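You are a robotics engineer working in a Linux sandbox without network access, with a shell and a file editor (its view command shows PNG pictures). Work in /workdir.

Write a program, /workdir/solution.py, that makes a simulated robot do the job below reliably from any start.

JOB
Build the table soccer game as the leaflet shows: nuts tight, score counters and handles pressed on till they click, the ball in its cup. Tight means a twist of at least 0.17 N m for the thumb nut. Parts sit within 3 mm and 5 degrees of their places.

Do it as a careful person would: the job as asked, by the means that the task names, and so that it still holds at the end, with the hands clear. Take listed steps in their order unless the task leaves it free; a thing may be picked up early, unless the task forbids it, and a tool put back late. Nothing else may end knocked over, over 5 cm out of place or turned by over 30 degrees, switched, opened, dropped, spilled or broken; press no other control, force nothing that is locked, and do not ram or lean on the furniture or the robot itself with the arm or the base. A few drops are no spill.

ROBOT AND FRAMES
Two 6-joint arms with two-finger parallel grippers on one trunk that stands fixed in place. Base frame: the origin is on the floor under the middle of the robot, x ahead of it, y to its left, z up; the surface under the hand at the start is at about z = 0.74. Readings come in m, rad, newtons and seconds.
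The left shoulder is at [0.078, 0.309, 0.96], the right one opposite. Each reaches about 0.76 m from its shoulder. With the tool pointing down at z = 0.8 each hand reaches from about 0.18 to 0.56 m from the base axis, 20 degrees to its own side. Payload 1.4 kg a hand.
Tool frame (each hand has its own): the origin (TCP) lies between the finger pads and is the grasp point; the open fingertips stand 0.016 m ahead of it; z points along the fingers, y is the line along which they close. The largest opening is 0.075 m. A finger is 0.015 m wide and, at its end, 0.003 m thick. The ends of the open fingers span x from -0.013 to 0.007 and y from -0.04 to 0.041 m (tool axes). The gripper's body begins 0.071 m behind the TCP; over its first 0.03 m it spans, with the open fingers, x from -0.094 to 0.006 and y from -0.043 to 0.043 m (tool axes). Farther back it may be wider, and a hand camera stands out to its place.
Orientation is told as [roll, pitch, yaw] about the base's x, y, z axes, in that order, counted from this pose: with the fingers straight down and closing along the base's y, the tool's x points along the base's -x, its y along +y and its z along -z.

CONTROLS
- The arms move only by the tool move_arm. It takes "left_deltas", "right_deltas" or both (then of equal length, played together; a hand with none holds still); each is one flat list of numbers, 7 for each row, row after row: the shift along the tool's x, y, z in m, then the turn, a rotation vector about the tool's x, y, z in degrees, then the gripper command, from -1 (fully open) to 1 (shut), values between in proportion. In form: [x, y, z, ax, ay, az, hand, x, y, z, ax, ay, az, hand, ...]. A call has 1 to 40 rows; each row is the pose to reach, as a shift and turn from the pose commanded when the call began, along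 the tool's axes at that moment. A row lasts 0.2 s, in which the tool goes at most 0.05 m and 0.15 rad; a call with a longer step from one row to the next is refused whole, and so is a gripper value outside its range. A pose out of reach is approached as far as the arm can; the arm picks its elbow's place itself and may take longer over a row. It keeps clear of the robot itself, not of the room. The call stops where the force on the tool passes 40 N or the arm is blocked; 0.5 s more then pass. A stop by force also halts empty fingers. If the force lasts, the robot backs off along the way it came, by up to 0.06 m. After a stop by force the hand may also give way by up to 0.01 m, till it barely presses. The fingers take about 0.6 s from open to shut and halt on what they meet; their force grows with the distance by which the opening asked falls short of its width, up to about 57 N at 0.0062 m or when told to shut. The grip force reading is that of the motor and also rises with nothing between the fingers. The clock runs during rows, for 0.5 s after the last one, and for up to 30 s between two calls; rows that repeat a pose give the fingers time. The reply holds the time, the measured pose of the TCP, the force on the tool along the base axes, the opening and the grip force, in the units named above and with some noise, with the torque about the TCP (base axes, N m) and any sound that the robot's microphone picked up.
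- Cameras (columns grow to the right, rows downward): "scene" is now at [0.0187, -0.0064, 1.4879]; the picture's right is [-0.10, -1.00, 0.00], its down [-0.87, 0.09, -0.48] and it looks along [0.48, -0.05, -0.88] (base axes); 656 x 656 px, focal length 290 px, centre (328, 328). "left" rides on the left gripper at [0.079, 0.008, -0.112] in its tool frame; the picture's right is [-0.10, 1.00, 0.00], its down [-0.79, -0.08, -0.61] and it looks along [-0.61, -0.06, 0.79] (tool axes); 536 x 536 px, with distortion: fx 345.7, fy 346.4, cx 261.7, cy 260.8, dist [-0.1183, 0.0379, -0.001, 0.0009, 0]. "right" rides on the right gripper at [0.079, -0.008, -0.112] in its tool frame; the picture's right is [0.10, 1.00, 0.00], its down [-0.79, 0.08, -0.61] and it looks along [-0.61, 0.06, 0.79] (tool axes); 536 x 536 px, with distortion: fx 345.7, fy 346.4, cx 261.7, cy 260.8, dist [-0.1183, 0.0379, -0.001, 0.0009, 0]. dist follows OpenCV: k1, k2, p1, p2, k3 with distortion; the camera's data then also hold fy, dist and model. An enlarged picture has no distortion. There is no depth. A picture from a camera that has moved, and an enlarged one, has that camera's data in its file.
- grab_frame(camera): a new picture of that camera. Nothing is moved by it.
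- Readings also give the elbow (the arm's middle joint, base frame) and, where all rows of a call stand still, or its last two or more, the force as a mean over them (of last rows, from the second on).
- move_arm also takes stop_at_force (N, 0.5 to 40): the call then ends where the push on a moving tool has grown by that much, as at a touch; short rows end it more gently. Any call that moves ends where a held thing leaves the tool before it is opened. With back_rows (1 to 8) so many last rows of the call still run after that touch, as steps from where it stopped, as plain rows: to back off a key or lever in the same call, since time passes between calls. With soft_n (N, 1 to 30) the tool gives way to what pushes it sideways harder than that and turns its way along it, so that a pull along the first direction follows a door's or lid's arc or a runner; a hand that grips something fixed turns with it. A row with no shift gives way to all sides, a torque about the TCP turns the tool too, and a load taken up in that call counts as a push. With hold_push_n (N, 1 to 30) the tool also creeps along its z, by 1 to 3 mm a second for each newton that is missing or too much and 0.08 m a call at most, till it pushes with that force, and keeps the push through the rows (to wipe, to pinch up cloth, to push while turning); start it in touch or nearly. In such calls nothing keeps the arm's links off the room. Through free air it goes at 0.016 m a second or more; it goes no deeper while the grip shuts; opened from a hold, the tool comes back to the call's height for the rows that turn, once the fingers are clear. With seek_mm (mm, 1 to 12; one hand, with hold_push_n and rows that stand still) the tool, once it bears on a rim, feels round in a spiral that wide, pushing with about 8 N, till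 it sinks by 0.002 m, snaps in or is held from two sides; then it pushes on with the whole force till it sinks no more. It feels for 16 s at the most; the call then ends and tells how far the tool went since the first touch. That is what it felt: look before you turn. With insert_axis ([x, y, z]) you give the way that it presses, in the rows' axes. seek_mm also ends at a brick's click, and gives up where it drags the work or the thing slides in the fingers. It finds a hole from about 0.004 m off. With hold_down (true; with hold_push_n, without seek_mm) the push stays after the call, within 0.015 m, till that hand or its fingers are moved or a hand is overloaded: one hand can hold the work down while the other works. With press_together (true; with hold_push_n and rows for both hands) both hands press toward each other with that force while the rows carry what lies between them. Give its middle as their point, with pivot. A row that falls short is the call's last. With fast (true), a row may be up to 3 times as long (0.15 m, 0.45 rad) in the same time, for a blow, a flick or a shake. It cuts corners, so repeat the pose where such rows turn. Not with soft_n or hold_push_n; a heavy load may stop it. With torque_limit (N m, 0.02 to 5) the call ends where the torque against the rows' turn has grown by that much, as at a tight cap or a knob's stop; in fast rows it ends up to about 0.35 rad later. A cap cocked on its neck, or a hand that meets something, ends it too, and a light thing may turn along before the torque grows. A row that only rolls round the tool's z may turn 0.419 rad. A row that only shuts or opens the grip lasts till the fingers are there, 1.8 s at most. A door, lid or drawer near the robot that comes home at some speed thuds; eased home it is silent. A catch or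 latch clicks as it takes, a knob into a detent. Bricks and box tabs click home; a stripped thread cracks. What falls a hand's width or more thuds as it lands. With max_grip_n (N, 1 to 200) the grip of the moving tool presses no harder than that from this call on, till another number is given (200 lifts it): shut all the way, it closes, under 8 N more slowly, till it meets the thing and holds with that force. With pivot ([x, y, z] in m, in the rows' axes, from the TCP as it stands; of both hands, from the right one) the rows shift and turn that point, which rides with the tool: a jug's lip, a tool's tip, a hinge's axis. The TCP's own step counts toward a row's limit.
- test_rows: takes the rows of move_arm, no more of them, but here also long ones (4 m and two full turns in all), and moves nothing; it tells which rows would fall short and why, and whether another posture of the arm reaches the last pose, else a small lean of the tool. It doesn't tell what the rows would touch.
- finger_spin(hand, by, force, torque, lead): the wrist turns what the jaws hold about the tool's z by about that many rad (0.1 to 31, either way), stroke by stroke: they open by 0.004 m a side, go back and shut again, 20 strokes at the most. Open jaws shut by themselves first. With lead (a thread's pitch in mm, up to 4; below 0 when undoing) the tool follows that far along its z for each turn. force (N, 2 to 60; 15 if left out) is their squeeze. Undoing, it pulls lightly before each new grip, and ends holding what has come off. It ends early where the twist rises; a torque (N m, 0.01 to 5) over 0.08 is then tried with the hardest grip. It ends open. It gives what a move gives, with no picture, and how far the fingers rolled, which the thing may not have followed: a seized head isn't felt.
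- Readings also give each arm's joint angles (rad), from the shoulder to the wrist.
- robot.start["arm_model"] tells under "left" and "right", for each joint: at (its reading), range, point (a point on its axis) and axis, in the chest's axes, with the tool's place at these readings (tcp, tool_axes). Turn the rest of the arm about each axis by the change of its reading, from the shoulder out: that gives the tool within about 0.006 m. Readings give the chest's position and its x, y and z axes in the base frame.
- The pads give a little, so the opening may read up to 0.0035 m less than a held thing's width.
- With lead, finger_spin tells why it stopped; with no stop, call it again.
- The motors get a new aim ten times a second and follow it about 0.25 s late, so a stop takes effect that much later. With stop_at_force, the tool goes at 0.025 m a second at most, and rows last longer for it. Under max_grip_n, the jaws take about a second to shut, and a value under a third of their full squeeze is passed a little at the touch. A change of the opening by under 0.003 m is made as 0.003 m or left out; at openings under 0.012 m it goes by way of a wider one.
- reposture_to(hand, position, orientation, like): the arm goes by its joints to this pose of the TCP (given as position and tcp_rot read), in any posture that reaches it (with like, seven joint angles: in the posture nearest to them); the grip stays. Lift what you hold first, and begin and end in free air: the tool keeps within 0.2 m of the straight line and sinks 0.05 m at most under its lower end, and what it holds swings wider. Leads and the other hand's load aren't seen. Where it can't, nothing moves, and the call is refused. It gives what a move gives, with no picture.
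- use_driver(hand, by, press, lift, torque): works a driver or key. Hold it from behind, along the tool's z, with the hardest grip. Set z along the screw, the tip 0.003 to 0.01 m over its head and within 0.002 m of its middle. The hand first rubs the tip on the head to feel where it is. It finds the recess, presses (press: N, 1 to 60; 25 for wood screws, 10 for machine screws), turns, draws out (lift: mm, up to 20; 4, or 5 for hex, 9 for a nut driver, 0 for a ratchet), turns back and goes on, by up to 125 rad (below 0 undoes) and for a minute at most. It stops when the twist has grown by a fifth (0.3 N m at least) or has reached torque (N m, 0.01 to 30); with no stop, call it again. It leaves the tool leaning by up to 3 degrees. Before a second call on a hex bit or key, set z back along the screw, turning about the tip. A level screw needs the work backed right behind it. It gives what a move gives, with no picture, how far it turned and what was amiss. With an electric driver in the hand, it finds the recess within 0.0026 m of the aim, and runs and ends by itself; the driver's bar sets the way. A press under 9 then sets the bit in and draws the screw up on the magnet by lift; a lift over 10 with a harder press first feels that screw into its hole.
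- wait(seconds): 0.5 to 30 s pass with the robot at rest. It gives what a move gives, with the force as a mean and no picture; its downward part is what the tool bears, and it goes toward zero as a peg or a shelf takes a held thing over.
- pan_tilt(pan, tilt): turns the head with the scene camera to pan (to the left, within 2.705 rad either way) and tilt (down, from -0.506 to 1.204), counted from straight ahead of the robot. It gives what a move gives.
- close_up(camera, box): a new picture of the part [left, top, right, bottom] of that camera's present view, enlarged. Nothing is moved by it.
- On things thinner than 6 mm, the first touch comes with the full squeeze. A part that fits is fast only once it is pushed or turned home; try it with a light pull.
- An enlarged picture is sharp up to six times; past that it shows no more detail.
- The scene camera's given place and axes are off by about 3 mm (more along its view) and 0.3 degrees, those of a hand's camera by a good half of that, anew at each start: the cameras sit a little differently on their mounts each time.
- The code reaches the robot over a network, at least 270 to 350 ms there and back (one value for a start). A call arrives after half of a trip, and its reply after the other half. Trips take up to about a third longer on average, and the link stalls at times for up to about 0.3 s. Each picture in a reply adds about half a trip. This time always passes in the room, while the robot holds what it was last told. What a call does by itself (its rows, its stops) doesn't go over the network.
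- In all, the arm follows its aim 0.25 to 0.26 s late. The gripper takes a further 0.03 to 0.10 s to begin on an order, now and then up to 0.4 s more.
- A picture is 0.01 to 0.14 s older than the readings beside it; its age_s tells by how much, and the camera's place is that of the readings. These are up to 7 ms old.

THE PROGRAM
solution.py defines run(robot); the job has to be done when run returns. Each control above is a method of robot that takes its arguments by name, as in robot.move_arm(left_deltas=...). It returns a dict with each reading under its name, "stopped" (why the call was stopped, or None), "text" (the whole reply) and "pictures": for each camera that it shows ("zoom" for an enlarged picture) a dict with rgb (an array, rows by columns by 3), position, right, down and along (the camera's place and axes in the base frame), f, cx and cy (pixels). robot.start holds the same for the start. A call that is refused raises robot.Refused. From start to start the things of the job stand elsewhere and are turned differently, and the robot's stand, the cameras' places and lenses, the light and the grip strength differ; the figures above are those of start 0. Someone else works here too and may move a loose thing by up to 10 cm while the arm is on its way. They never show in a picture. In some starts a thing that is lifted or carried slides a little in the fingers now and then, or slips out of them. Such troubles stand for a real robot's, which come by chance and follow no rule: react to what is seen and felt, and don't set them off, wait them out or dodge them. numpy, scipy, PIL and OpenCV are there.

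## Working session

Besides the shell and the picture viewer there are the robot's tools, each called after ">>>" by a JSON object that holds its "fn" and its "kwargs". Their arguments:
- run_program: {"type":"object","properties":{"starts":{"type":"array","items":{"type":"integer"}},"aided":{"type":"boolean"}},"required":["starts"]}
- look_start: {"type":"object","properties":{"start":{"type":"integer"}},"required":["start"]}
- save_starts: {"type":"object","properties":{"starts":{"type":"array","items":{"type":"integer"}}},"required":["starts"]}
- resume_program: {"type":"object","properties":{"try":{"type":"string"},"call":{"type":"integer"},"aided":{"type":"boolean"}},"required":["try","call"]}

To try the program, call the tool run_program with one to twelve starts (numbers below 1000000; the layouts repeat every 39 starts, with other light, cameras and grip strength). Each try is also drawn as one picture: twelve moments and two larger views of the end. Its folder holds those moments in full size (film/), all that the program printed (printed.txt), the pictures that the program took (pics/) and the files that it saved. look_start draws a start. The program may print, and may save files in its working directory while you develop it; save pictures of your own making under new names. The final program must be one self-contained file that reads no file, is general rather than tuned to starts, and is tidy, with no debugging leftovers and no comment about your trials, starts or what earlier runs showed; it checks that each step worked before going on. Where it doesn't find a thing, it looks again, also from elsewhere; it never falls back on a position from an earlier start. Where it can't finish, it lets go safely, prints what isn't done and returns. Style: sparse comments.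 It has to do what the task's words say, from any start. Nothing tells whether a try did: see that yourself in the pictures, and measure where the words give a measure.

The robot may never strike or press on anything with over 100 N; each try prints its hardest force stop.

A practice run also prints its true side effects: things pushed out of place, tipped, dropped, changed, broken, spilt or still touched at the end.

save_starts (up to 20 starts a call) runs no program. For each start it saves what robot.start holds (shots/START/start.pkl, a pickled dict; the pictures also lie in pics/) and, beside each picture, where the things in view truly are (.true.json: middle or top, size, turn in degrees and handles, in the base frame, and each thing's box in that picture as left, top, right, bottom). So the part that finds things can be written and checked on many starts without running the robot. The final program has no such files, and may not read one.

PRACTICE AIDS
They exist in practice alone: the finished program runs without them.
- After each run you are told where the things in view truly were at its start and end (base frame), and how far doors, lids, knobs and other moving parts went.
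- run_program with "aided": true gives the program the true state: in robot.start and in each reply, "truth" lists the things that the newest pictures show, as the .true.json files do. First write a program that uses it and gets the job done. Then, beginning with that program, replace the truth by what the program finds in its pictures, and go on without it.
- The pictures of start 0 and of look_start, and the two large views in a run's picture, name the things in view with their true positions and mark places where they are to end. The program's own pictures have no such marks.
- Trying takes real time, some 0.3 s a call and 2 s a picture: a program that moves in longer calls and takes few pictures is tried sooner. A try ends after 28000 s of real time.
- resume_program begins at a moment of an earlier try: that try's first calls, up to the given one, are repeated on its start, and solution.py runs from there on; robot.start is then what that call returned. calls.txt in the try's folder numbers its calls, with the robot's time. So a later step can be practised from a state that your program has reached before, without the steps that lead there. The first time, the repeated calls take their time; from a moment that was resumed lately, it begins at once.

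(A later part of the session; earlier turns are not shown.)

```bash
cd /workdir && wc -l src/*.py dev/*.py && ls runs | tail -5
```

```text
    70 src/a_base.py
    48 src/a_kin.py
    87 src/b_solid.py
    76 src/c_parts.py
    65 src/c_tints.py
   124 src/c_types.py
   201 src/d_fit.py
   255 src/e_arm.py
    80 src/f_calib.py
    77 src/g_find.py
   257 src/h_scene.py
   129 src/i_plan.py
   235 src/j_hands.py
   146 src/k_job.py
     2 dev/_cfg.py
    32 dev/ba.py
    57 dev/ba2.py
     6 dev/build.py
    14 dev/cal1.py
    24 dev/cal2.py
    47 dev/casefit.py
    53 dev/casefit2.py
    46 dev/ck.py
    18 dev/det.py
    18 dev/e1.py
    40 dev/e2.py
    32 dev/e3.py
    48 dev/e4.py
    64 dev/env.py
    14 dev/fric.py
     9 dev/fv.py
     4 dev/go.py
    37 dev/kin0.py
    39 dev/kinfit.py
    30 dev/kinfit0.py
    13 dev/lay.py
    13 dev/mont.py
    20 dev/mosaic.py
    13 dev/p_goal.py
    24 dev/p_rod.py
    17 dev/p_small.py
    28 dev/pfit.py
    20 dev/plot.py
     7 dev/pm.py
    43 dev/rec.py
    17 dev/recal.py
     6 dev/rp.py
    13 dev/sights.py
    15 dev/t.py
    10 dev/tq.py
     7 dev/vm.py
    19 dev/vt.py
    42 dev/x0.py
    31 dev/x1.py
    18 dev/x2.py
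     5 dev/x3.py
    18 dev/x4.py
    21 dev/x5.py
    19 dev/x6.py
    12 dev/x7.py
    17 dev/x8.py
  2952 total
031_start8
032_start8
033_start8
034_start8
035_start8
```

```bash
cd /workdir && cat src/a_base.py src/a_kin.py src/e_arm.py
```

```text
"""Builds the table soccer game with two arms, guided by the hand cameras."""
import functools
import itertools

import cv2
import numpy as np
from scipy.spatial.transform import Rotation

MM = 1e-3
TABLE = 0.74
X, Y, Z = np.eye(3)
DOWN = np.diag([-1.0, 1.0, -1.0])
norm = np.linalg.norm
rad = np.radians


# ---------------------------------------------------------------- frames

def turn(w):
    return cv2.Rodrigues(np.asarray(w, float))[0]


def rotvec(R):
    return Rotation.from_matrix(R).as_rotvec()


def frame(p=(0, 0, 0), R=None):
    T = np.eye(4)
    T[:3, 3] = p
    if R is not None:
        T[:3, :3] = R
    return T


def flat(x, y, yaw, z=TABLE):
    return frame((x, y, z), turn(Z * yaw))


def inv(T):
    return frame(-T[:3, :3].T @ T[:3, 3], T[:3, :3].T)


def put(T, P):
    return np.asarray(P, float) @ T[:3, :3].T + T[:3, 3]


def shifted(T, d):
    return frame(T[:3, 3] + d, T[:3, :3])


def nudge(T, v):
    return T @ frame(v[:3], turn(v[3:]))


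def gap(A, B):
    """The shift and turn, in A's axes, that lead from A to B."""
    D = inv(A) @ B
    return np.r_[D[:3, 3], rotvec(D[:3, :3])]


def yaw_of(T):
    return np.arctan2(T[1, 0], T[0, 0])


def wrap(a):
    return (a + np.pi) % (2 * np.pi) - np.pi


def unit(v):
    return v / np.maximum(norm(v, axis=-1, keepdims=True), 1e-12)


# ---------------------------------------------------------------- arm geometry

BASE = {"left": np.array([0.06, 0.3, 0.96]), "right": np.array([0.06, -0.3, 0.96])}
SHOULDER, UPPER, FORE, BEND, WRIST = 0.02, 0.264, 0.2522, 0.24, 0.0738
HAND = np.array([0.0443, 0.0, 0.1664])
LOW = np.array([-2.5, -1.53, BEND, -1.535, -1.535, -2.059])
HIGH = np.array([2.5, 2.05, 3.05, 1.535, 1.535, 2.059])


def joints(side, T):
    """Joint angles for tool poses; the elbow's falls below its limit where they are out of reach."""
    R = T[..., :3, :3]
    d = T[..., :3, 3] - R @ HAND - BASE[side]
    a = np.arctan2(d[..., 1], d[..., 0])
    ca, sa = np.cos(a)[..., None], np.sin(a)[..., None]
    R = R @ DOWN
    m0, m1, m2 = ca * R[..., 0, :] + sa * R[..., 1, :], ca * R[..., 1, :] - sa * R[..., 0, :], R[..., 2, :]
    pitch = np.arctan2(m0[..., 2], m2[..., 2])
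    r = np.hypot(d[..., 0], d[..., 1]) - SHOULDER + WRIST * np.sin(pitch)
    z = d[..., 2] + WRIST * np.cos(pitch)
    k = (r * r + z * z - UPPER ** 2 - FORE ** 2) / (2 * UPPER * FORE)
    e = np.arccos(np.clip(k, -1, 1))
    lift = np.arctan2(r, z) - np.arctan2(FORE * np.sin(e), UPPER + FORE * np.cos(e))
    return np.stack([a, lift, e + BEND - np.maximum(k - 1, 0), np.pi + pitch - lift - e - BEND,
                     -np.arcsin(np.clip(m1[..., 2], -1, 1)), np.arctan2(m1[..., 0], m1[..., 1])], -1)


def links(side, q):
    """The joints' axes and places, and the tool's pose."""
    A = turn(Z * q[0])
    out, across = A[:, 0], A[:, 1]
    shoulder = BASE[side] + SHOULDER * out
    elbow = shoulder + UPPER * (np.sin(q[1]) * out + np.cos(q[1]) * Z)
    fore = q[1] + q[2] - BEND
    wrist = elbow + FORE * (np.sin(fore) * out + np.cos(fore) * Z)
    P = A @ turn(Y * (q[1] + q[2] + q[3] - np.pi))
    centre = wrist - WRIST * P[:, 2]
    R = P @ turn(X * q[4]) @ turn(Z * q[5]) @ DOWN
    axes = np.array([Z, across, across, across, P[:, 0], -R[:, 2]])
    return axes, np.array([BASE[side], shoulder, elbow, wrist, centre, centre]), frame(centre + R @ HAND, R)


def weight_torques(axes, at, T):
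    masses = [(1, 1.2, (at[1] + at[2]) / 2), (2, 1.0, (at[2] + at[3]) / 2), (3, 0.8, (at[3] + at[4]) / 2),
              (5, 0.8, put(T, (-0.04, 0, -0.11)))]
    return sum(np.sum(np.cross(p - at, -9.8 * m * Z) * axes, 1) * (np.arange(6) <= i) for i, m, p in masses)


# ---------------------------------------------------------------- moving an arm

STIFFNESS = np.array([80.0, 80.0, 80.0, 10.0, 10.0, 10.0])
FRICTION = rad([[0.28, 0.6, 0.55, 0.3, 0.3, 0.3], [-0.28, -0.9, -0.6, -0.4, -0.3, -0.3]])
SAG = rad([0, 0.05, 0.05, 0.38, 0.38, 0.38])
USUAL = np.r_[np.zeros(13), rad(-0.85), -0.002, -0.002]
RUN_UP = rad([0.7, 1.0, 1.0, 1.0, 1.0, 1.0])
OPEN = 0.075
PAD = np.array([-0.005, 0, 0.012])
HULL = np.array([(x * MM, s * y * MM, z * MM, 1) for x, y, z in ((-5, 43, 16), (4, 55, -25), (-52, 55, -25), (5, 60, -50),
                                                                 (-100, 55, -50), (-90, 35, -130), (95, 20, -105)) for s in (1, -1)])
LIMB = Body([box(-45, 300, -50, 50, -50, 80)], step=100)


def drive(aims, **options):
    """Plays joint commands on one or both arms. False if the move was cut short."""
    for i in range(0, len(next(iter(aims.values()))), 40):
        rows = {arm.side + "_deltas": arm.rows(path[i:i + 40]) for arm, path in aims.items()}
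        reply = next(iter(aims)).robot.move_arm(**rows, **options)
        short = "out of reach" in reply["text"]
        for arm, path in aims.items():
            arm.read(reply)
            arm.aim = path[i:i + 40][-1]
            if reply["stopped"] or short:
                arm.aim, arm.exact = arm.q, False
        if reply["stopped"] or short:
            return False
    return True


def camera_pose(picture):
    u, _, v = np.linalg.svd(np.array([picture["right"], picture["down"], picture["along"]]).T)
    return frame(picture["position"], u @ v)


def roomy(side, T):
    """Whether the hand and its camera keep away from the plate and the column that carry the arm."""
    P = T[..., :3, :] @ HULL.T
    plate = P[..., 0, :] + 3 * np.maximum(P[..., 2, :] - 0.88, 0)
    return (plate.min(-1) > 0.184) & (norm(P[..., :2, -2:].mean(-1) - BASE[side][:2], axis=-1) > 0.105)


class Arm:
    """One arm. Poses are true ones; q holds joint readings, and aim the joint angles last commanded.

    errors: six joint offsets, the camera's shift and turn, the base's tilt and height, the wrist's offset.
    """

    def __init__(self, robot, side):
        self.robot, self.side = robot, side
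        self.errors = USUAL
        self.friction = FRICTION.copy()
        self.opening = OPEN
        self.lens = robot.start["pictures"][side]
        self.read(robot.start)
        self.aim, self.exact = self.q, False
        self.mount = inv(links(side, self.q)[2]) @ camera_pose(self.lens)

    def read(self, reply):
        R = Rotation.from_euler("xyz", reply[self.side + "_tcp_rot"]).as_matrix() @ DOWN
        self.q = joints(self.side, frame(reply[self.side + "_position"], R))
        self.width = reply[self.side + "_grip_width"]
        self.reply = reply

    def bend(self, q):
        return self.errors[:6] + SAG * weight_torques(*links(self.side, q))

    @property
    def footing(self):
        return frame(BASE[self.side] + Z * self.errors[14], turn([*self.errors[12:14], 0])) @ frame(-BASE[self.side])

    def pose_at(self, q):
        axes, _, T = links(self.side, q + self.bend(q))
        return self.footing @ shifted(T, axes[4] * self.errors[15])

    def reading_for(self, T):
        T = inv(self.footing) @ T
        axes = links(self.side, joints(self.side, T))[0]
        q = joints(self.side, shifted(T, -axes[4] * self.errors[15]))
        return q - self.bend(q - self.errors[:6])

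    def slack(self, T):
        """How far the nearest joint stays from its limit, in rad."""
        q = joints(self.side, inv(self.footing) @ T)
        straight = q[..., 2] - BEND - max(self.errors[2], 0)
        q = q - self.errors[:6]
        room = np.minimum(q - LOW, HIGH - q)
        room[..., 2] = np.minimum(0.4 * (straight - 0.1), HIGH[2] - q[..., 2])
        return room.min(-1)

    @property
    def pose(self):
        return self.pose_at(self.q)

    @property
    def eye(self):
        return nudge(self.mount, self.errors[6:12])

    @property
    def hand(self):
        return hand_at(round(self.width / MM))

    def paced(self, path, pace=1.0):
        """Rows along a joint path that start and end gently."""
        path = [q for a, b in zip(path, path[1:]) for q in np.linspace(a, b, int(np.abs(b - a).max() / 0.2) + 1, False)] + [path[-1]]
        poses = [links(self.side, q)[2] for q in path]
        steps = np.array([gap(a, b) for a, b in zip(poses, poses[1:])])
        cost = np.max([norm(steps[:, :3], axis=1) / 0.04, norm(steps[:, 3:], axis=1) / 0.115,
                       np.abs(np.diff(path, axis=0)).max(1) / 0.16], 0)
        s = np.r_[0, np.cumsum(cost / pace + 1e-9)]
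        for n in itertools.count(2):
            speed = np.minimum(1, np.minimum(np.arange(1, n + 1) * 0.45, (np.arange(n, 0, -1) - 0.55) * 0.4))
            if speed.sum() >= s[-1]:
                at = np.cumsum(speed) * s[-1] / speed.sum()
                return list(np.array([np.interp(at, s, joint) for joint in np.transpose(path)]).T)

    def line(self, A, B, pace=1.0):
        step = np.r_[B[:3, 3] - A[:3, 3], rotvec(A[:3, :3].T @ B[:3, :3])]
        n = 2 + int(norm(step[:3]) / 0.02 + norm(step[3:]) / 0.1)
        return self.paced([self.reading_for(frame(A[:3, 3] + t * step[:3], A[:3, :3] @ turn(t * step[3:])))
                           for t in np.linspace(0, 1, n)], pace)

    def leading(self, path):
        """Commands that run ahead of a path by what friction holds each joint back."""
        last, ahead, aims = self.q, np.clip(self.aim - self.q, *self.friction[::-1] * 1.3), []
        for q in path:
            moving = np.abs(q - last) > rad(0.04)
            ahead = np.where(moving, np.where(q > last, *self.friction), ahead)
            last = np.where(moving, q, last)
            aims.append(last + ahead)
        return aims

    def rows(self, aims):
        start = links(self.side, self.aim)[2]
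        steps = np.array([gap(start, links(self.side, q)[2]) for q in aims])
        grip = np.full(len(aims), np.clip(1 - 2 * self.opening / OPEN, -1, 1))
        return np.c_[steps[:, :3], np.degrees(steps[:, 3:]), grip].ravel().tolist()

    def send(self, aims, **options):
        return drive({self: aims}, **options)

    def anchor(self):
        """Makes the commanded pose known again after a move that was cut short."""
        T = links(self.side, self.q)[2]
        try:
            reply = self.robot.reposture_to(
                hand=self.side, position=T[:3, 3].tolist(), like=self.reply[self.side + "_joint angles"],
                orientation=Rotation.from_matrix(T[:3, :3] @ DOWN).as_euler("xyz").tolist())
        except self.robot.Refused:
            return
        self.aim, self.exact = self.q, True
        self.read(reply)

    def effort(self, q, force):
        """How far the commands must lie beyond a posture for the fingertips to exert this force."""
        axes, at, T = links(self.side, q + self.bend(q))
        return np.sum(np.cross(put(T, PAD) - at, force) * axes, 1) / STIFFNESS

    def strength(self, T, way):
        """The hardest push along a way whose commands stay within what the arm accepts."""
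        q = self.reading_for(T)
        start, effort = links(self.side, q)[2], self.effort(q, way)
        lag = gap(start, links(self.side, q + effort)[2])
        for force in min(0.096 / norm(lag[:3]), 0.38 / norm(lag[3:]), 40) * np.array([1, 0.85, 0.7, 0.5]):
            aim = q + effort * force
            if min((aim - LOW).min(), (HIGH - aim).min(), aim[2] - BEND - 0.1) > 0.02 and roomy(self.side, links(self.side, aim)[2]):
                return force
        return 0.0

    def follow(self, path, rest=1, free=True, **options):
        before = ([self.q] * 3 + path)[-4]
        aims = self.leading(path)
        done = self.send(aims + aims[-1:] * rest, **options)
        if done and free and rest:
            slid = path[-1] - before
            for way, sign in enumerate((1, -1)):
                seen = (sign * slid > rad(0.15)) & (sign * slid < rad(2.5))
                lag = FRICTION[way] + np.clip(self.aim - self.q - FRICTION[way], -rad(0.6), rad(0.6))
                self.friction[way] += 0.3 * seen * (lag - self.friction[way])
        return done

    def ramp(self, aim, rows=3, **options):
        """Shifts the commands evenly, in at least so many rows."""
        rows = max(rows, int(np.abs(aim - self.aim).max() / 0.04) + 1)
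        return self.send(list(np.linspace(self.aim, aim, rows + 1)[1:]), **options)

    def relax(self):
        self.ramp(self.q, 2)

    def glide(self, T, pace=1.0, **options):
        return self.follow(self.line(self.pose, T, pace), **options)

    def peck(self, T, way, depth, back=0.009):
        """Draws back and comes up to a pose along a line, and on by a depth. Every joint comes from the
        same side each time, so that friction repeats itself."""
        steps = np.r_[np.linspace(-back, -0.002, 6), np.arange(-0.0005, depth, 0.0015), depth]
        path = np.array([self.reading_for(shifted(T, way * s)) for s in steps + min(depth, 0) * (steps < 0)])
        run = path[5] - path[0]
        extra = np.where(run < -rad(0.1), -1, 1) * np.maximum(RUN_UP - np.abs(run), 0)
        path -= np.outer(np.clip(1 - np.arange(len(path)) / 5, 0, 1) ** 1.3, extra)
        clear = self.pose
        clear = shifted(clear, way * min((T[:3, 3] - clear[:3, 3]) @ way - back, 0))
        lead_in = self.paced([self.q, self.reading_for(clear), path[0]], 0.3)
        return self.follow(lead_in + list(path), 2, free=False)

    def grip(self, opening, **options):
        self.opening = opening
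        return self.send([self.aim], **options)

    def lifted(self, T, rise):
        """This pose raised, and drawn toward the shoulder as far as the reach demands."""
        T = shifted(T, Z * rise)
        for _ in range(20):
            q = self.reading_for(T)
            if q[2] - BEND > 0.15 and q[3] < HIGH[3] - 0.02:
                break
            T = shifted(T, unit((BASE[self.side] - put(T, -HAND)) * [1, 1, 0]) * 0.004)
        return T

    def bulk(self):
        """The bodies that make up this arm where it stands."""
        axes, at, T = links(self.side, self.q + self.bend(self.q))
        limbs = [frame(a, np.transpose([unit(b - a), axes[1], np.cross(unit(b - a), axes[1])]))
                 for a, b in (at[1:3], at[2:4])]
        return [(self.hand, T, 8 * MM)] + [(LIMB, L, 8 * MM) for L in limbs]

    def snap(self, points=None, margin=12):
        """An enlarged picture that takes in these points, or the whole view."""
        lens, size = self.lens, len(self.lens["rgb"])
        middle, half = np.full(2, size / 2), size / 2
        if points is not None:
            q = put(inv(self.pose @ self.eye), points)
            xy = np.clip(q[:, :2] / np.maximum(q[:, 2:], 0.01), -1, 1)
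            r2 = np.sum(xy ** 2, 1, keepdims=True)
            uv = xy * (1 + lens["dist"][0] * r2 + lens["dist"][1] * r2 ** 2) * lens["f"] + [lens["cx"], lens["cy"]]
            low, high = np.clip(uv.min(0) - margin, 0, size), np.clip(uv.max(0) + margin, 0, size)
            half = max((high - low).max() / 2, size / 10)
            middle = np.clip((low + high) / 2, half, size - half)
        box = np.clip(np.r_[middle - half, middle + half], 0, size).round().tolist()
        picture = self.robot.close_up(camera=self.side, box=box)["pictures"]["zoom"]
        self.q = joints(self.side, camera_pose(picture) @ inv(self.mount))
        return picture

    def viewpoints(self, target, distance, slants=(0, 15, 30, 45, 55), yaws=range(-180, 180, 15)):
        """Tool poses from which the camera sees a point clear of the fingers, the handiest first."""
        ray = np.array([-np.sin(rad(18)), 0, np.cos(rad(18))])
        R = np.array([turn(Z * rad(yaw)) @ turn(Y * rad(18 - slant)) @ DOWN for slant in slants for yaw in yaws])
        T = np.tile(np.eye(4), (len(R), 1, 1))
        T[:, :3, :3], T[:, :3, 3] = R, target - R @ (ray * distance + self.mount[:3, 3])
        cost = norm((joints(self.side, T) - self.q) * [1.5, 1, 1, 1, 1, 1], axis=1)
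        cost += np.repeat(slants, len(yaws)) / 25
        T = T[np.argsort(cost)]
        return T[(self.slack(T) > 0.08) & roomy(self.side, T)]
```

```bash
cd /workdir && cat src/b_solid.py src/c_parts.py src/c_types.py
```

```text
# ---------------------------------------------------------------- solid models (dimensions in mm)

def box(x0, x1, y0, y1, z0, z1):
    return np.array([[(x0, y0, z), (x1, y0, z), (x1, y1, z), (x0, y1, z)] for z in (z0, z1)], float)


def lathe(profile, at=(0, 0, 0), axis=2, sides=16):
    """A convex body of revolution from (height, radius) pairs."""
    a = (np.arange(sides) + 0.5) * 2 * np.pi / sides
    rings = np.array([np.c_[r * np.cos(a), r * np.sin(a), np.full(sides, h)] for h, r in profile])
    return np.roll(rings, axis - 2, axis=2) + at


def circle(r, at=(0, 0, 0), axis=2, sides=24):
    ring = lathe([(0, r)], at, axis, sides)[0]
    return list(zip(ring, np.roll(ring, -1, 0)))


def outline(*corners):
    return list(zip(corners[:-1], corners[1:]))


class Body:
    """Convex solids, with sample points on their edges and on marks drawn on them."""

    def __init__(self, solids, marks=(), stripes=(), step=4.0):
        self.solids = [np.asarray(s, float) * MM for s in solids]
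        planes, self.first, edges = [], [], []
        for s in self.solids:
            mid, nxt = s.mean((0, 1)), np.roll(s, -1, 1)
            side = unit(np.cross(nxt[1:] - s[:-1], s[1:] - nxt[:-1]))
            side *= np.sign(np.sum(side * (s[:-1] + nxt[1:] - 2 * mid), -1))[..., None]
            caps = [unit(np.cross(r[1] - r[0], r[2] - r[0])) for r in (s[0], s[-1])]
            caps = [n * np.sign(n @ (r[0] - mid)) for n, r in zip(caps, (s[0], s[-1]))]
            normals = np.r_[side.reshape(-1, 3), caps]
            self.first.append(sum(map(len, planes)))
            planes.append(np.c_[normals, -(s.reshape(-1, 3) @ normals.T).max(0)])
            bands = [np.tile(caps[0], (s.shape[1], 1)), *side, np.tile(caps[1], (s.shape[1], 1))]
            for i, ring in enumerate(s):
                edges += zip(ring, nxt[i], bands[i], bands[i + 1], itertools.repeat(0))
                if i:
                    edges += zip(s[i - 1], ring, bands[i], np.roll(bands[i], 1, 0), itertools.repeat(0))
        self.planes = np.concatenate(planes)
        for kind, lines in ((1, marks), (2, stripes)):
            edges += [(np.array(a) * MM, np.array(b) * MM, Z, Z, kind) for a, b in lines]
        rows = []
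        for a, b, n1, n2, kind in edges:
            n = int(norm(b - a) / (step * MM) + 0.613) or 1
            rows += [np.r_[a + (b - a) * (i + 0.5) / n, unit(b - a), n1, n2, kind, norm(b - a) / n]
                     for i in range(n)]
        rows = np.array(rows)
        p, n1, n2 = rows[:, :3], rows[:, 6:9], rows[:, 9:12]
        covered = self.inside(p + (n1 - n2) * 2e-4) != self.inside(p + (n2 - n1) * 2e-4)
        buried = self.inside(p + (n1 + n2) * 2e-4)
        square = np.abs(np.sum(n1 * n2, 1)) < 0.1
        rows = rows[(rows[:, 12] > 0) | ~(buried | (covered & square))]
        self.p, self.dir, self.n1, self.n2 = (rows[:, i:i + 3] for i in (0, 3, 6, 9))
        self.kind, self.length = rows[:, 12].astype(int), rows[:, 13]
        self.sharp = np.sum(self.n1 * self.n2, 1) < 0.3
        self.corners = np.concatenate([s.reshape(-1, 3) for s in self.solids])
        self.low, self.high = self.corners.min(0), self.corners.max(0)

    def distance(self, P):
        """A lower bound of each point's distance from the body; negative inside."""
        s = P @ self.planes[:, :3].T + self.planes[:, 3]
        return np.maximum.reduceat(s, self.first, 1).min(1)

    def inside(self, P):
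        return self.distance(P) < 0

    def hides(self, P, eye, grow):
        sp = (P @ self.planes[:, :3].T + (self.planes[:, 3] - grow)).astype(np.float32)
        se = (self.planes[:, :3] @ eye + self.planes[:, 3] - grow).astype(np.float32)
        t = sp / (sp - se + 1e-12)
        enter = np.where(sp > 0, np.where(se > 0, 2, t), 0)
        leave = np.where((se > 0) & (sp <= 0), t, 1)
        return (np.maximum.reduceat(enter, self.first, 1) < np.minimum.reduceat(leave, self.first, 1)).any(1)

    def seen(self, eye):
        """The samples that form a visible edge from this eye point, and which of them are outlines."""
        v = eye - self.p
        f1, f2 = np.sum(v * self.n1, 1) > 0, np.sum(v * self.n2, 1) > 0
        i = np.flatnonzero((f1 != f2) | (self.sharp & f1) | (self.kind > 0))
        i = i[~self.hides(self.p[i], eye, -0.15 * MM)]
        return i, (f1 != f2)[i]


@functools.lru_cache(None)
def hand_at(width, camera=True):
    """Fingers, gripper body and camera in the tool's frame, at this opening."""
    solids = [box(-96, 6, -45, 45, -100, -62), box(-78, -10, -34, 34, -240, -100)]
    solids += [box(-10, 98, -24, 24, -134, -98)] * camera
    for s in (1, -1):
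        def ring(z, x0, x1, thick):
            inner, outer = s * width / 2, s * (width / 2 + thick)
            return [(x0, inner, z), (x1, inner, z), (x1, outer, z), (x0, outer, z)]
        solids += [[ring(16, -12, 2, 3), ring(-25, -52, 4, 16)],
                   [ring(-25, -52, 4, 16), ring(-48, -96, 5, 26), ring(-71, -96, 6, 26)]]
    return Body(solids, step=10)


def sphere(r, at, sides=16):
    return lathe([(r * np.sin(a), r * np.cos(a)) for a in np.linspace(-1.35, 1.35, sides // 2)], at, sides=sides)


def slotted_wall(span, slots, bottom, top):
    cuts = [-span] + [x + e * 3.8 for x in slots for e in (-1, 1)] + [span]
    return [box(-span, span, 83, 95, 0, bottom)] + [box(a, b, 83, 95, bottom, top) for a, b in zip(cuts[::2], cuts[1::2])]


def mirrored(solids, *axes):
    for axis in axes:
        solids = solids + [np.asarray(s) * (1 - 2 * np.eye(3)[axis]) for s in solids]
    return solids


FEET = 4
SLOTS = (-100, -34, 34, 100)
CUP = (-163.8, -68)
MEN = {2: (-28, 28), 3: (-46, 0, 46)}


def case_body():
    z = 10.2
    solids = [box(-150, 150, -83, 83, 0, 10), lathe([(28, 12.8), (35.7, 12.8)], (*CUP, 0))]
    solids += mirrored(slotted_wall(150, SLOTS, 47, 54), 1)
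    solids += mirrored([box(150, 172.5, -40, 40, 0, 10), box(172.5, 175.5, -40, 40, 0, 17.5)], 0)
    solids += mirrored([box(138, 150, 31, 83, 0, 54), lathe([(54, 3), (76.5, 3), (78, 2)], (132, 89, 0), sides=12),
                        lathe([(54, 2.3), (62, 1.5)], (144, 42, 0), sides=12)], 0, 1)
    marks = circle(7.9, (*CUP, 35.7))
    stripes = outline((132, 76.7, z), (-132, 76.7, z), (-132, -76.7, z), (132, -76.7, z), (132, 76.7, z))
    stripes += [((0, -76.7, z), (0, 76.7, z))] + circle(24.4, (0, 0, z), sides=48)
    for s in (1, -1):
        stripes += outline((s * 132, 39.5, z), (s * 99.9, 39.5, z), (s * 99.9, -39.5, z), (s * 132, -39.5, z))
        marks += [((s * 138, -83, z), (s * 138, 83, z)), ((-138, s * 83, z), (138, s * 83, z))]
    feet = box(-100, 100, -60, 60, 0, FEET)
    return Body([s + Z * FEET for s in solids] + [feet], marks + Z * FEET, stripes + Z * FEET)


def goal_body():
    solids = [box(12, 15, -27.2, 27.2, 0, 40), box(-15, 12, -27.2, 27.2, 37, 40), box(-15, -12, -27.2, 27.2, 30, 37)]
    solids += mirrored([box(-15, 15, 27.2, 30, 0, 40), box(-2, 1.2, 30, 36, 0, 40)], 1)
    net = outline(*[(x, y, 40.2) for x, y in ((-9.6, 22.8), (9.6, 22.8), (9.6, -22.8), (-9.6, -22.8), (-9.6, 22.8))])
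    return Body([s - [0, 0, 20] for s in solids], np.array(net) - [0, 0, 20], step=3)


def rod_solids(men):
    """The coloured solids and the others; the bare end points along y."""
    painted = [lathe([(-122, 4), (-113, 4)], axis=1, sides=12)]
    plain = [lathe([(-113, 3), (149.5, 3)], axis=1, sides=12)] + mirrored([lathe([(63, 6), (69, 6)], axis=1, sides=12)], 1)
    for y in MEN[men]:
        painted += [box(-4.9, 4.9, y - 7.3, y + 7.3, -11.7, 6.9), sphere(5, (0, y, 13), 10),
                    box(-3.7, 3.7, y - 5.6, y + 5.6, -35.6, -30)]
        plain += [box(-3.8, 3.8, y - 5.5, y + 5.5, -30, -11.7)]
    return painted, plain


def counter_solids():
    painted = [box(-6.9, 6.9, -49.9, 49.9, 0, 9.8)] + mirrored([box(-4.7, 4.7, 31.3, 35.4, 9.8, 24)], 1)
    beads = [lathe([(-3, 4.6), (-1.5, 5.9), (1.5, 5.9), (3, 4.6)], (0, 7.5 * i, 17.5), 1, 10) for i in range(-2, 3)]
    return painted + beads[::2], beads[1::2]


# ---------------------------------------------------------------- kinds of things

CELL, CORNER, GRID = 0.0025, np.array([0.1, -0.7]), (300, 570)
CELLS = np.stack(np.meshgrid(*map(np.arange, GRID), indexing="ij"), -1) * CELL + CORNER
GROUND = np.dstack([CELLS, np.full(GRID, TABLE)])
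HALF = {axis: turn(np.pi * v) for axis, v in zip("xyz", (X, Y, Z))}


TILTS = (-45, -35, -25, -15, -7, 0, 7, 15, 22, 28, 33)


def grasps(point, across, width, bite=4.0, cost=0.0, down=-Z, tilts=TILTS):
    """Tool poses in a body's frame that pinch it at a point, leaning away from the camera by each tilt."""
    found = []
    for y, tilt in itertools.product((across, -across), rad(tilts)):
        R = np.transpose([np.cross(y, down), y, down]) @ turn(Y * tilt)
        tip = np.array([-5 - 7 * np.clip(tilt / 0.5, -1, 1), 0, 16])
        sink = bite - (7 - abs(tip[0] + 5)) * abs(np.sin(tilt))
        found.append((frame((np.array(point) + down * sink - R @ tip) * MM, R), width * MM, cost))
    return found


def all_round(width, bite):
    return [g for a in range(0, 180, 15) for g in grasps((0, 0, 0), turn(Z * rad(a))[:, 0], width, bite)]


class Kind:
    """A body, its coloured patches, the ways it can lie and be gripped, and the turns that leave it the same."""

    def __init__(self, name, body, patches, rests=((0, 0, 0),), twins=(), yaws=24, grips=(), squeeze=30, poises=((0, 0, 0),)):
        self.name, self.body, self.yaws, self.squeeze = name, body, yaws, squeeze
        self.patches = [(tint, body.solids if solids is None else [s * MM for s in solids]) for tint, solids in patches]
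        self.tint = self.patches[0][0] if patches[0][1] is None else None
        mixes = [np.random.default_rng(0).dirichlet(np.full(s.size // 3, 6 / s.size), 200 // len(self.patches[0][1]))
                 @ s.reshape(-1, 3) for s in self.patches[0][1]]
        self.dots = np.concatenate(mixes)
        self.twins = [np.eye(4)] + [frame(R=R) for R in twins]
        self.rests, self.poises = ([frame(Z * -(body.corners @ turn(rad(w))[2]).min(), turn(rad(w))) for w in turns]
                                   for turns in (rests, poises))
        self.radius = norm(body.corners, axis=1).max()
        grips = [g for g in grips if hand_at(round(g[1] / MM) + 1).distance(put(inv(g[0]), body.p)).min() > 0]
        self.grasps, self.widths, self.costs = (np.array([g[i] for g in grips]) for i in range(3))

    def settled(self, T):
        """The nearest pose in which it lies on the table."""
        rest = max((rest @ S for rest in self.rests for S in self.twins), key=lambda rest: rest[2, :3] @ T[2, :3])
        R = T[:3, :3] @ rest[:3, :3].T
        return flat(*T[:2, 3], np.arctan2(R[1, 0] - R[0, 1], R[0, 0] + R[1, 1])) @ rest

    def headings(self, rest):
        up = self.rests[rest][2, :3]
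        repeats = sum(np.allclose(S[:3, :3] @ up, up) for S in self.twins)
        return np.arange(max(self.yaws // repeats, 1)) * 2 * np.pi / self.yaws

    @functools.lru_cache(600)
    def stencils(self, rest, yaw):
        """For each colour: its height, and weights that favour it on the body and not beside it."""
        T, half, result = flat(0, 0, yaw, 0) @ self.rests[rest], int(self.radius / CELL) + 5, []
        for tint, solids in self.patches:
            mask, solids = np.zeros((2 * half + 1,) * 2, np.uint8), [put(T, s.reshape(-1, 3)) for s in solids]
            for s in solids:
                cv2.fillConvexPoly(mask, cv2.convexHull(np.int32((s[:, 1::-1] / CELL + half) * 8)), 1, shift=3)
            band = cv2.dilate(mask, np.ones((7, 7))) - cv2.dilate(mask, np.ones((3, 3)))
            level = 0.75 * np.median([s[:, 2].max() for s in solids]) + 0.25 * min(s[:, 2].min() for s in solids)
            result.append((tint, round(level / 0.005) * 0.005, np.float32(mask / mask.sum() - 0.8 * band / band.sum()) / len(self.patches)))
        return result


def rod_kind(team, men):
    painted, plain = rod_solids(men)
    grips = [g for y in MEN[men] for g in grasps((0, y, 0), X, 10, 4, abs(y - 10) / 100)] + grasps((0, 120, 0), X, 6, 4, 1.2)
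    return Kind(f"{team.__name__} {'attack' if men == 3 else 'defense'} rod", Body(painted + plain),
                [(team, painted)], [(0, 86, 0), (0, -86, 0)], yaws=60, grips=grips)


def counter_kind(team):
    painted, plain = counter_solids()
    grips = grasps((0, 0, 6), X, 13.8, 3.5)
    grips += [g for y in (-33, 0, 33) for g in grasps((0, y, 11.8), Z, 23.7, 4, abs(y) / 100, X)]
    for T, width, cost in grasps((0, 0, 0), Y, 70.8, 0, 1.5, X, (-45, -38, -30, 30, 38, 45)):
        tips = put(T, np.array([(-12, 0, 16), (2, 0, 16)]) * MM)
        if T[2, 2] < 0:
            grips.append((shifted(T, [4 * MM - tips[:, 0].max(), 0, 12.5 * MM - tips[:, 2].min()]), width, cost))
    body = Body(painted + plain, [e for y in (42, -42) for z in (-0.1, 9.9) for e in circle(3.1, (0, y, z))], step=3)
    return Kind(f"{team.__name__} score counter", body, [(team, painted)], [(0, 90, 0), (0, 0, 0)], [HALF["z"]], 48, grips, 50,
                [(0, lean, 0) for lean in (0, 90, 12, 20, 27)])


def rack_kinds():
    walls = mirrored(slotted_wall(90, RACKED, 42, 49), 1) + mirrored([box(31, 40, -83, 83, 0, 7)], 0)
    rods = [[[s + [x, 0, 45] for s in group] for group in rod_solids(men)] for x, men in zip(RACKED, (3, 2, 2, 3))]
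    full = Body(walls + [s for rod in rods for group in rod for s in group], step=5)
    patches = [(blue, rods[0][0] + rods[1][0]), (red, rods[2][0] + rods[3][0])]
    return Kind("rack", Body(walls), patches), Kind("rack", full, patches, yaws=60)


RACKED = (-67.5, -22.5, 22.5, 67.5)
SPUN = [turn(Z * rad(a)) for a in range(15, 360, 15)]
RACK, FULL_RACK = rack_kinds()
CASE = Kind("case", case_body(), [(green, [box(-138, 138, -83, 83, 13, 14)]), (red, [box(-132, -100, -39, 39, 13, 14)]),
                                  (blue, [box(100, 132, -39, 39, 13, 14)])], yaws=60, squeeze=57,
            grips=[g for x in (-67, 0, 67) for y in (-89, 89) for g in grasps((x, y, 34), Y, 12, 8, abs(x) / 200)])
GOAL = Kind("goal", goal_body(), [(white, None)], [(0, 0, 0), (0, 90, 0), (0, -90, 0), (180, 0, 0)],
            grips=grasps((0, 0, 12), X, 30, 6), squeeze=20)
RODS = [rod_kind(blue, 3), rod_kind(blue, 2), rod_kind(red, 2), rod_kind(red, 3)]
RAIL = Kind("side rail", Body([box(-150, 150, -9, 9, -6, 6)],
                              [e for x in (132, -132) for z in (6.05, -6.05) for e in circle(3.7, (x, 0, z))]),
            [(brown, None)], [(0, 0, 0), (90, 0, 0)], HALF.values(), 90, squeeze=57,
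            grips=[g for x in (-105, -70, -35, 0, 35, 70, 105) for g in grasps((x, 0, 0), Y, 18, 4, (x / 100) ** 2)])
NUT = Kind("thumb nut", Body([lathe([(-6, 11.6), (-5, 12.3), (4.5, 12.3), (6, 11)], sides=24)],
                             circle(3.35, (0, 0, 6.05)) + circle(3.35, (0, 0, -6.05)), step=2),
           [(dark, None)], twins=SPUN, yaws=1, grips=all_round(24.6, 3.5))
RING = Kind("ring", Body([lathe([(-5, 16.5), (5, 16.5)], sides=24)], circle(8, (0, 0, 5.05)), step=2), [(dark, None)], yaws=1)
HANDLE = Kind("handle", Body([lathe([(-31, 8.6), (-27.7, 10.84), (27.7, 10.84), (31, 8.6)], axis=1, sides=8)],
                             circle(3.1, (0, -31.05, 0), 1), step=2),
              [(dark, None)], squeeze=57, grips=grasps((0, 0, 0), X, 20, 7) + grasps((0, 0, 0), Y, 62, 7, 0.6))
COUNTERS = [counter_kind(red), counter_kind(blue)]
BALL = Kind("ball", Body([sphere(11.1, (0, 0, 0), 24)], step=2), [(orange, None)], twins=SPUN, yaws=1,
            grips=all_round(22, 5), squeeze=15)
LOOSE = {GOAL: 2, RAIL: 2, HANDLE: 4, NUT: 4, RING: 1, BALL: 1, COUNTERS[0]: 1, COUNTERS[1]: 1}
```

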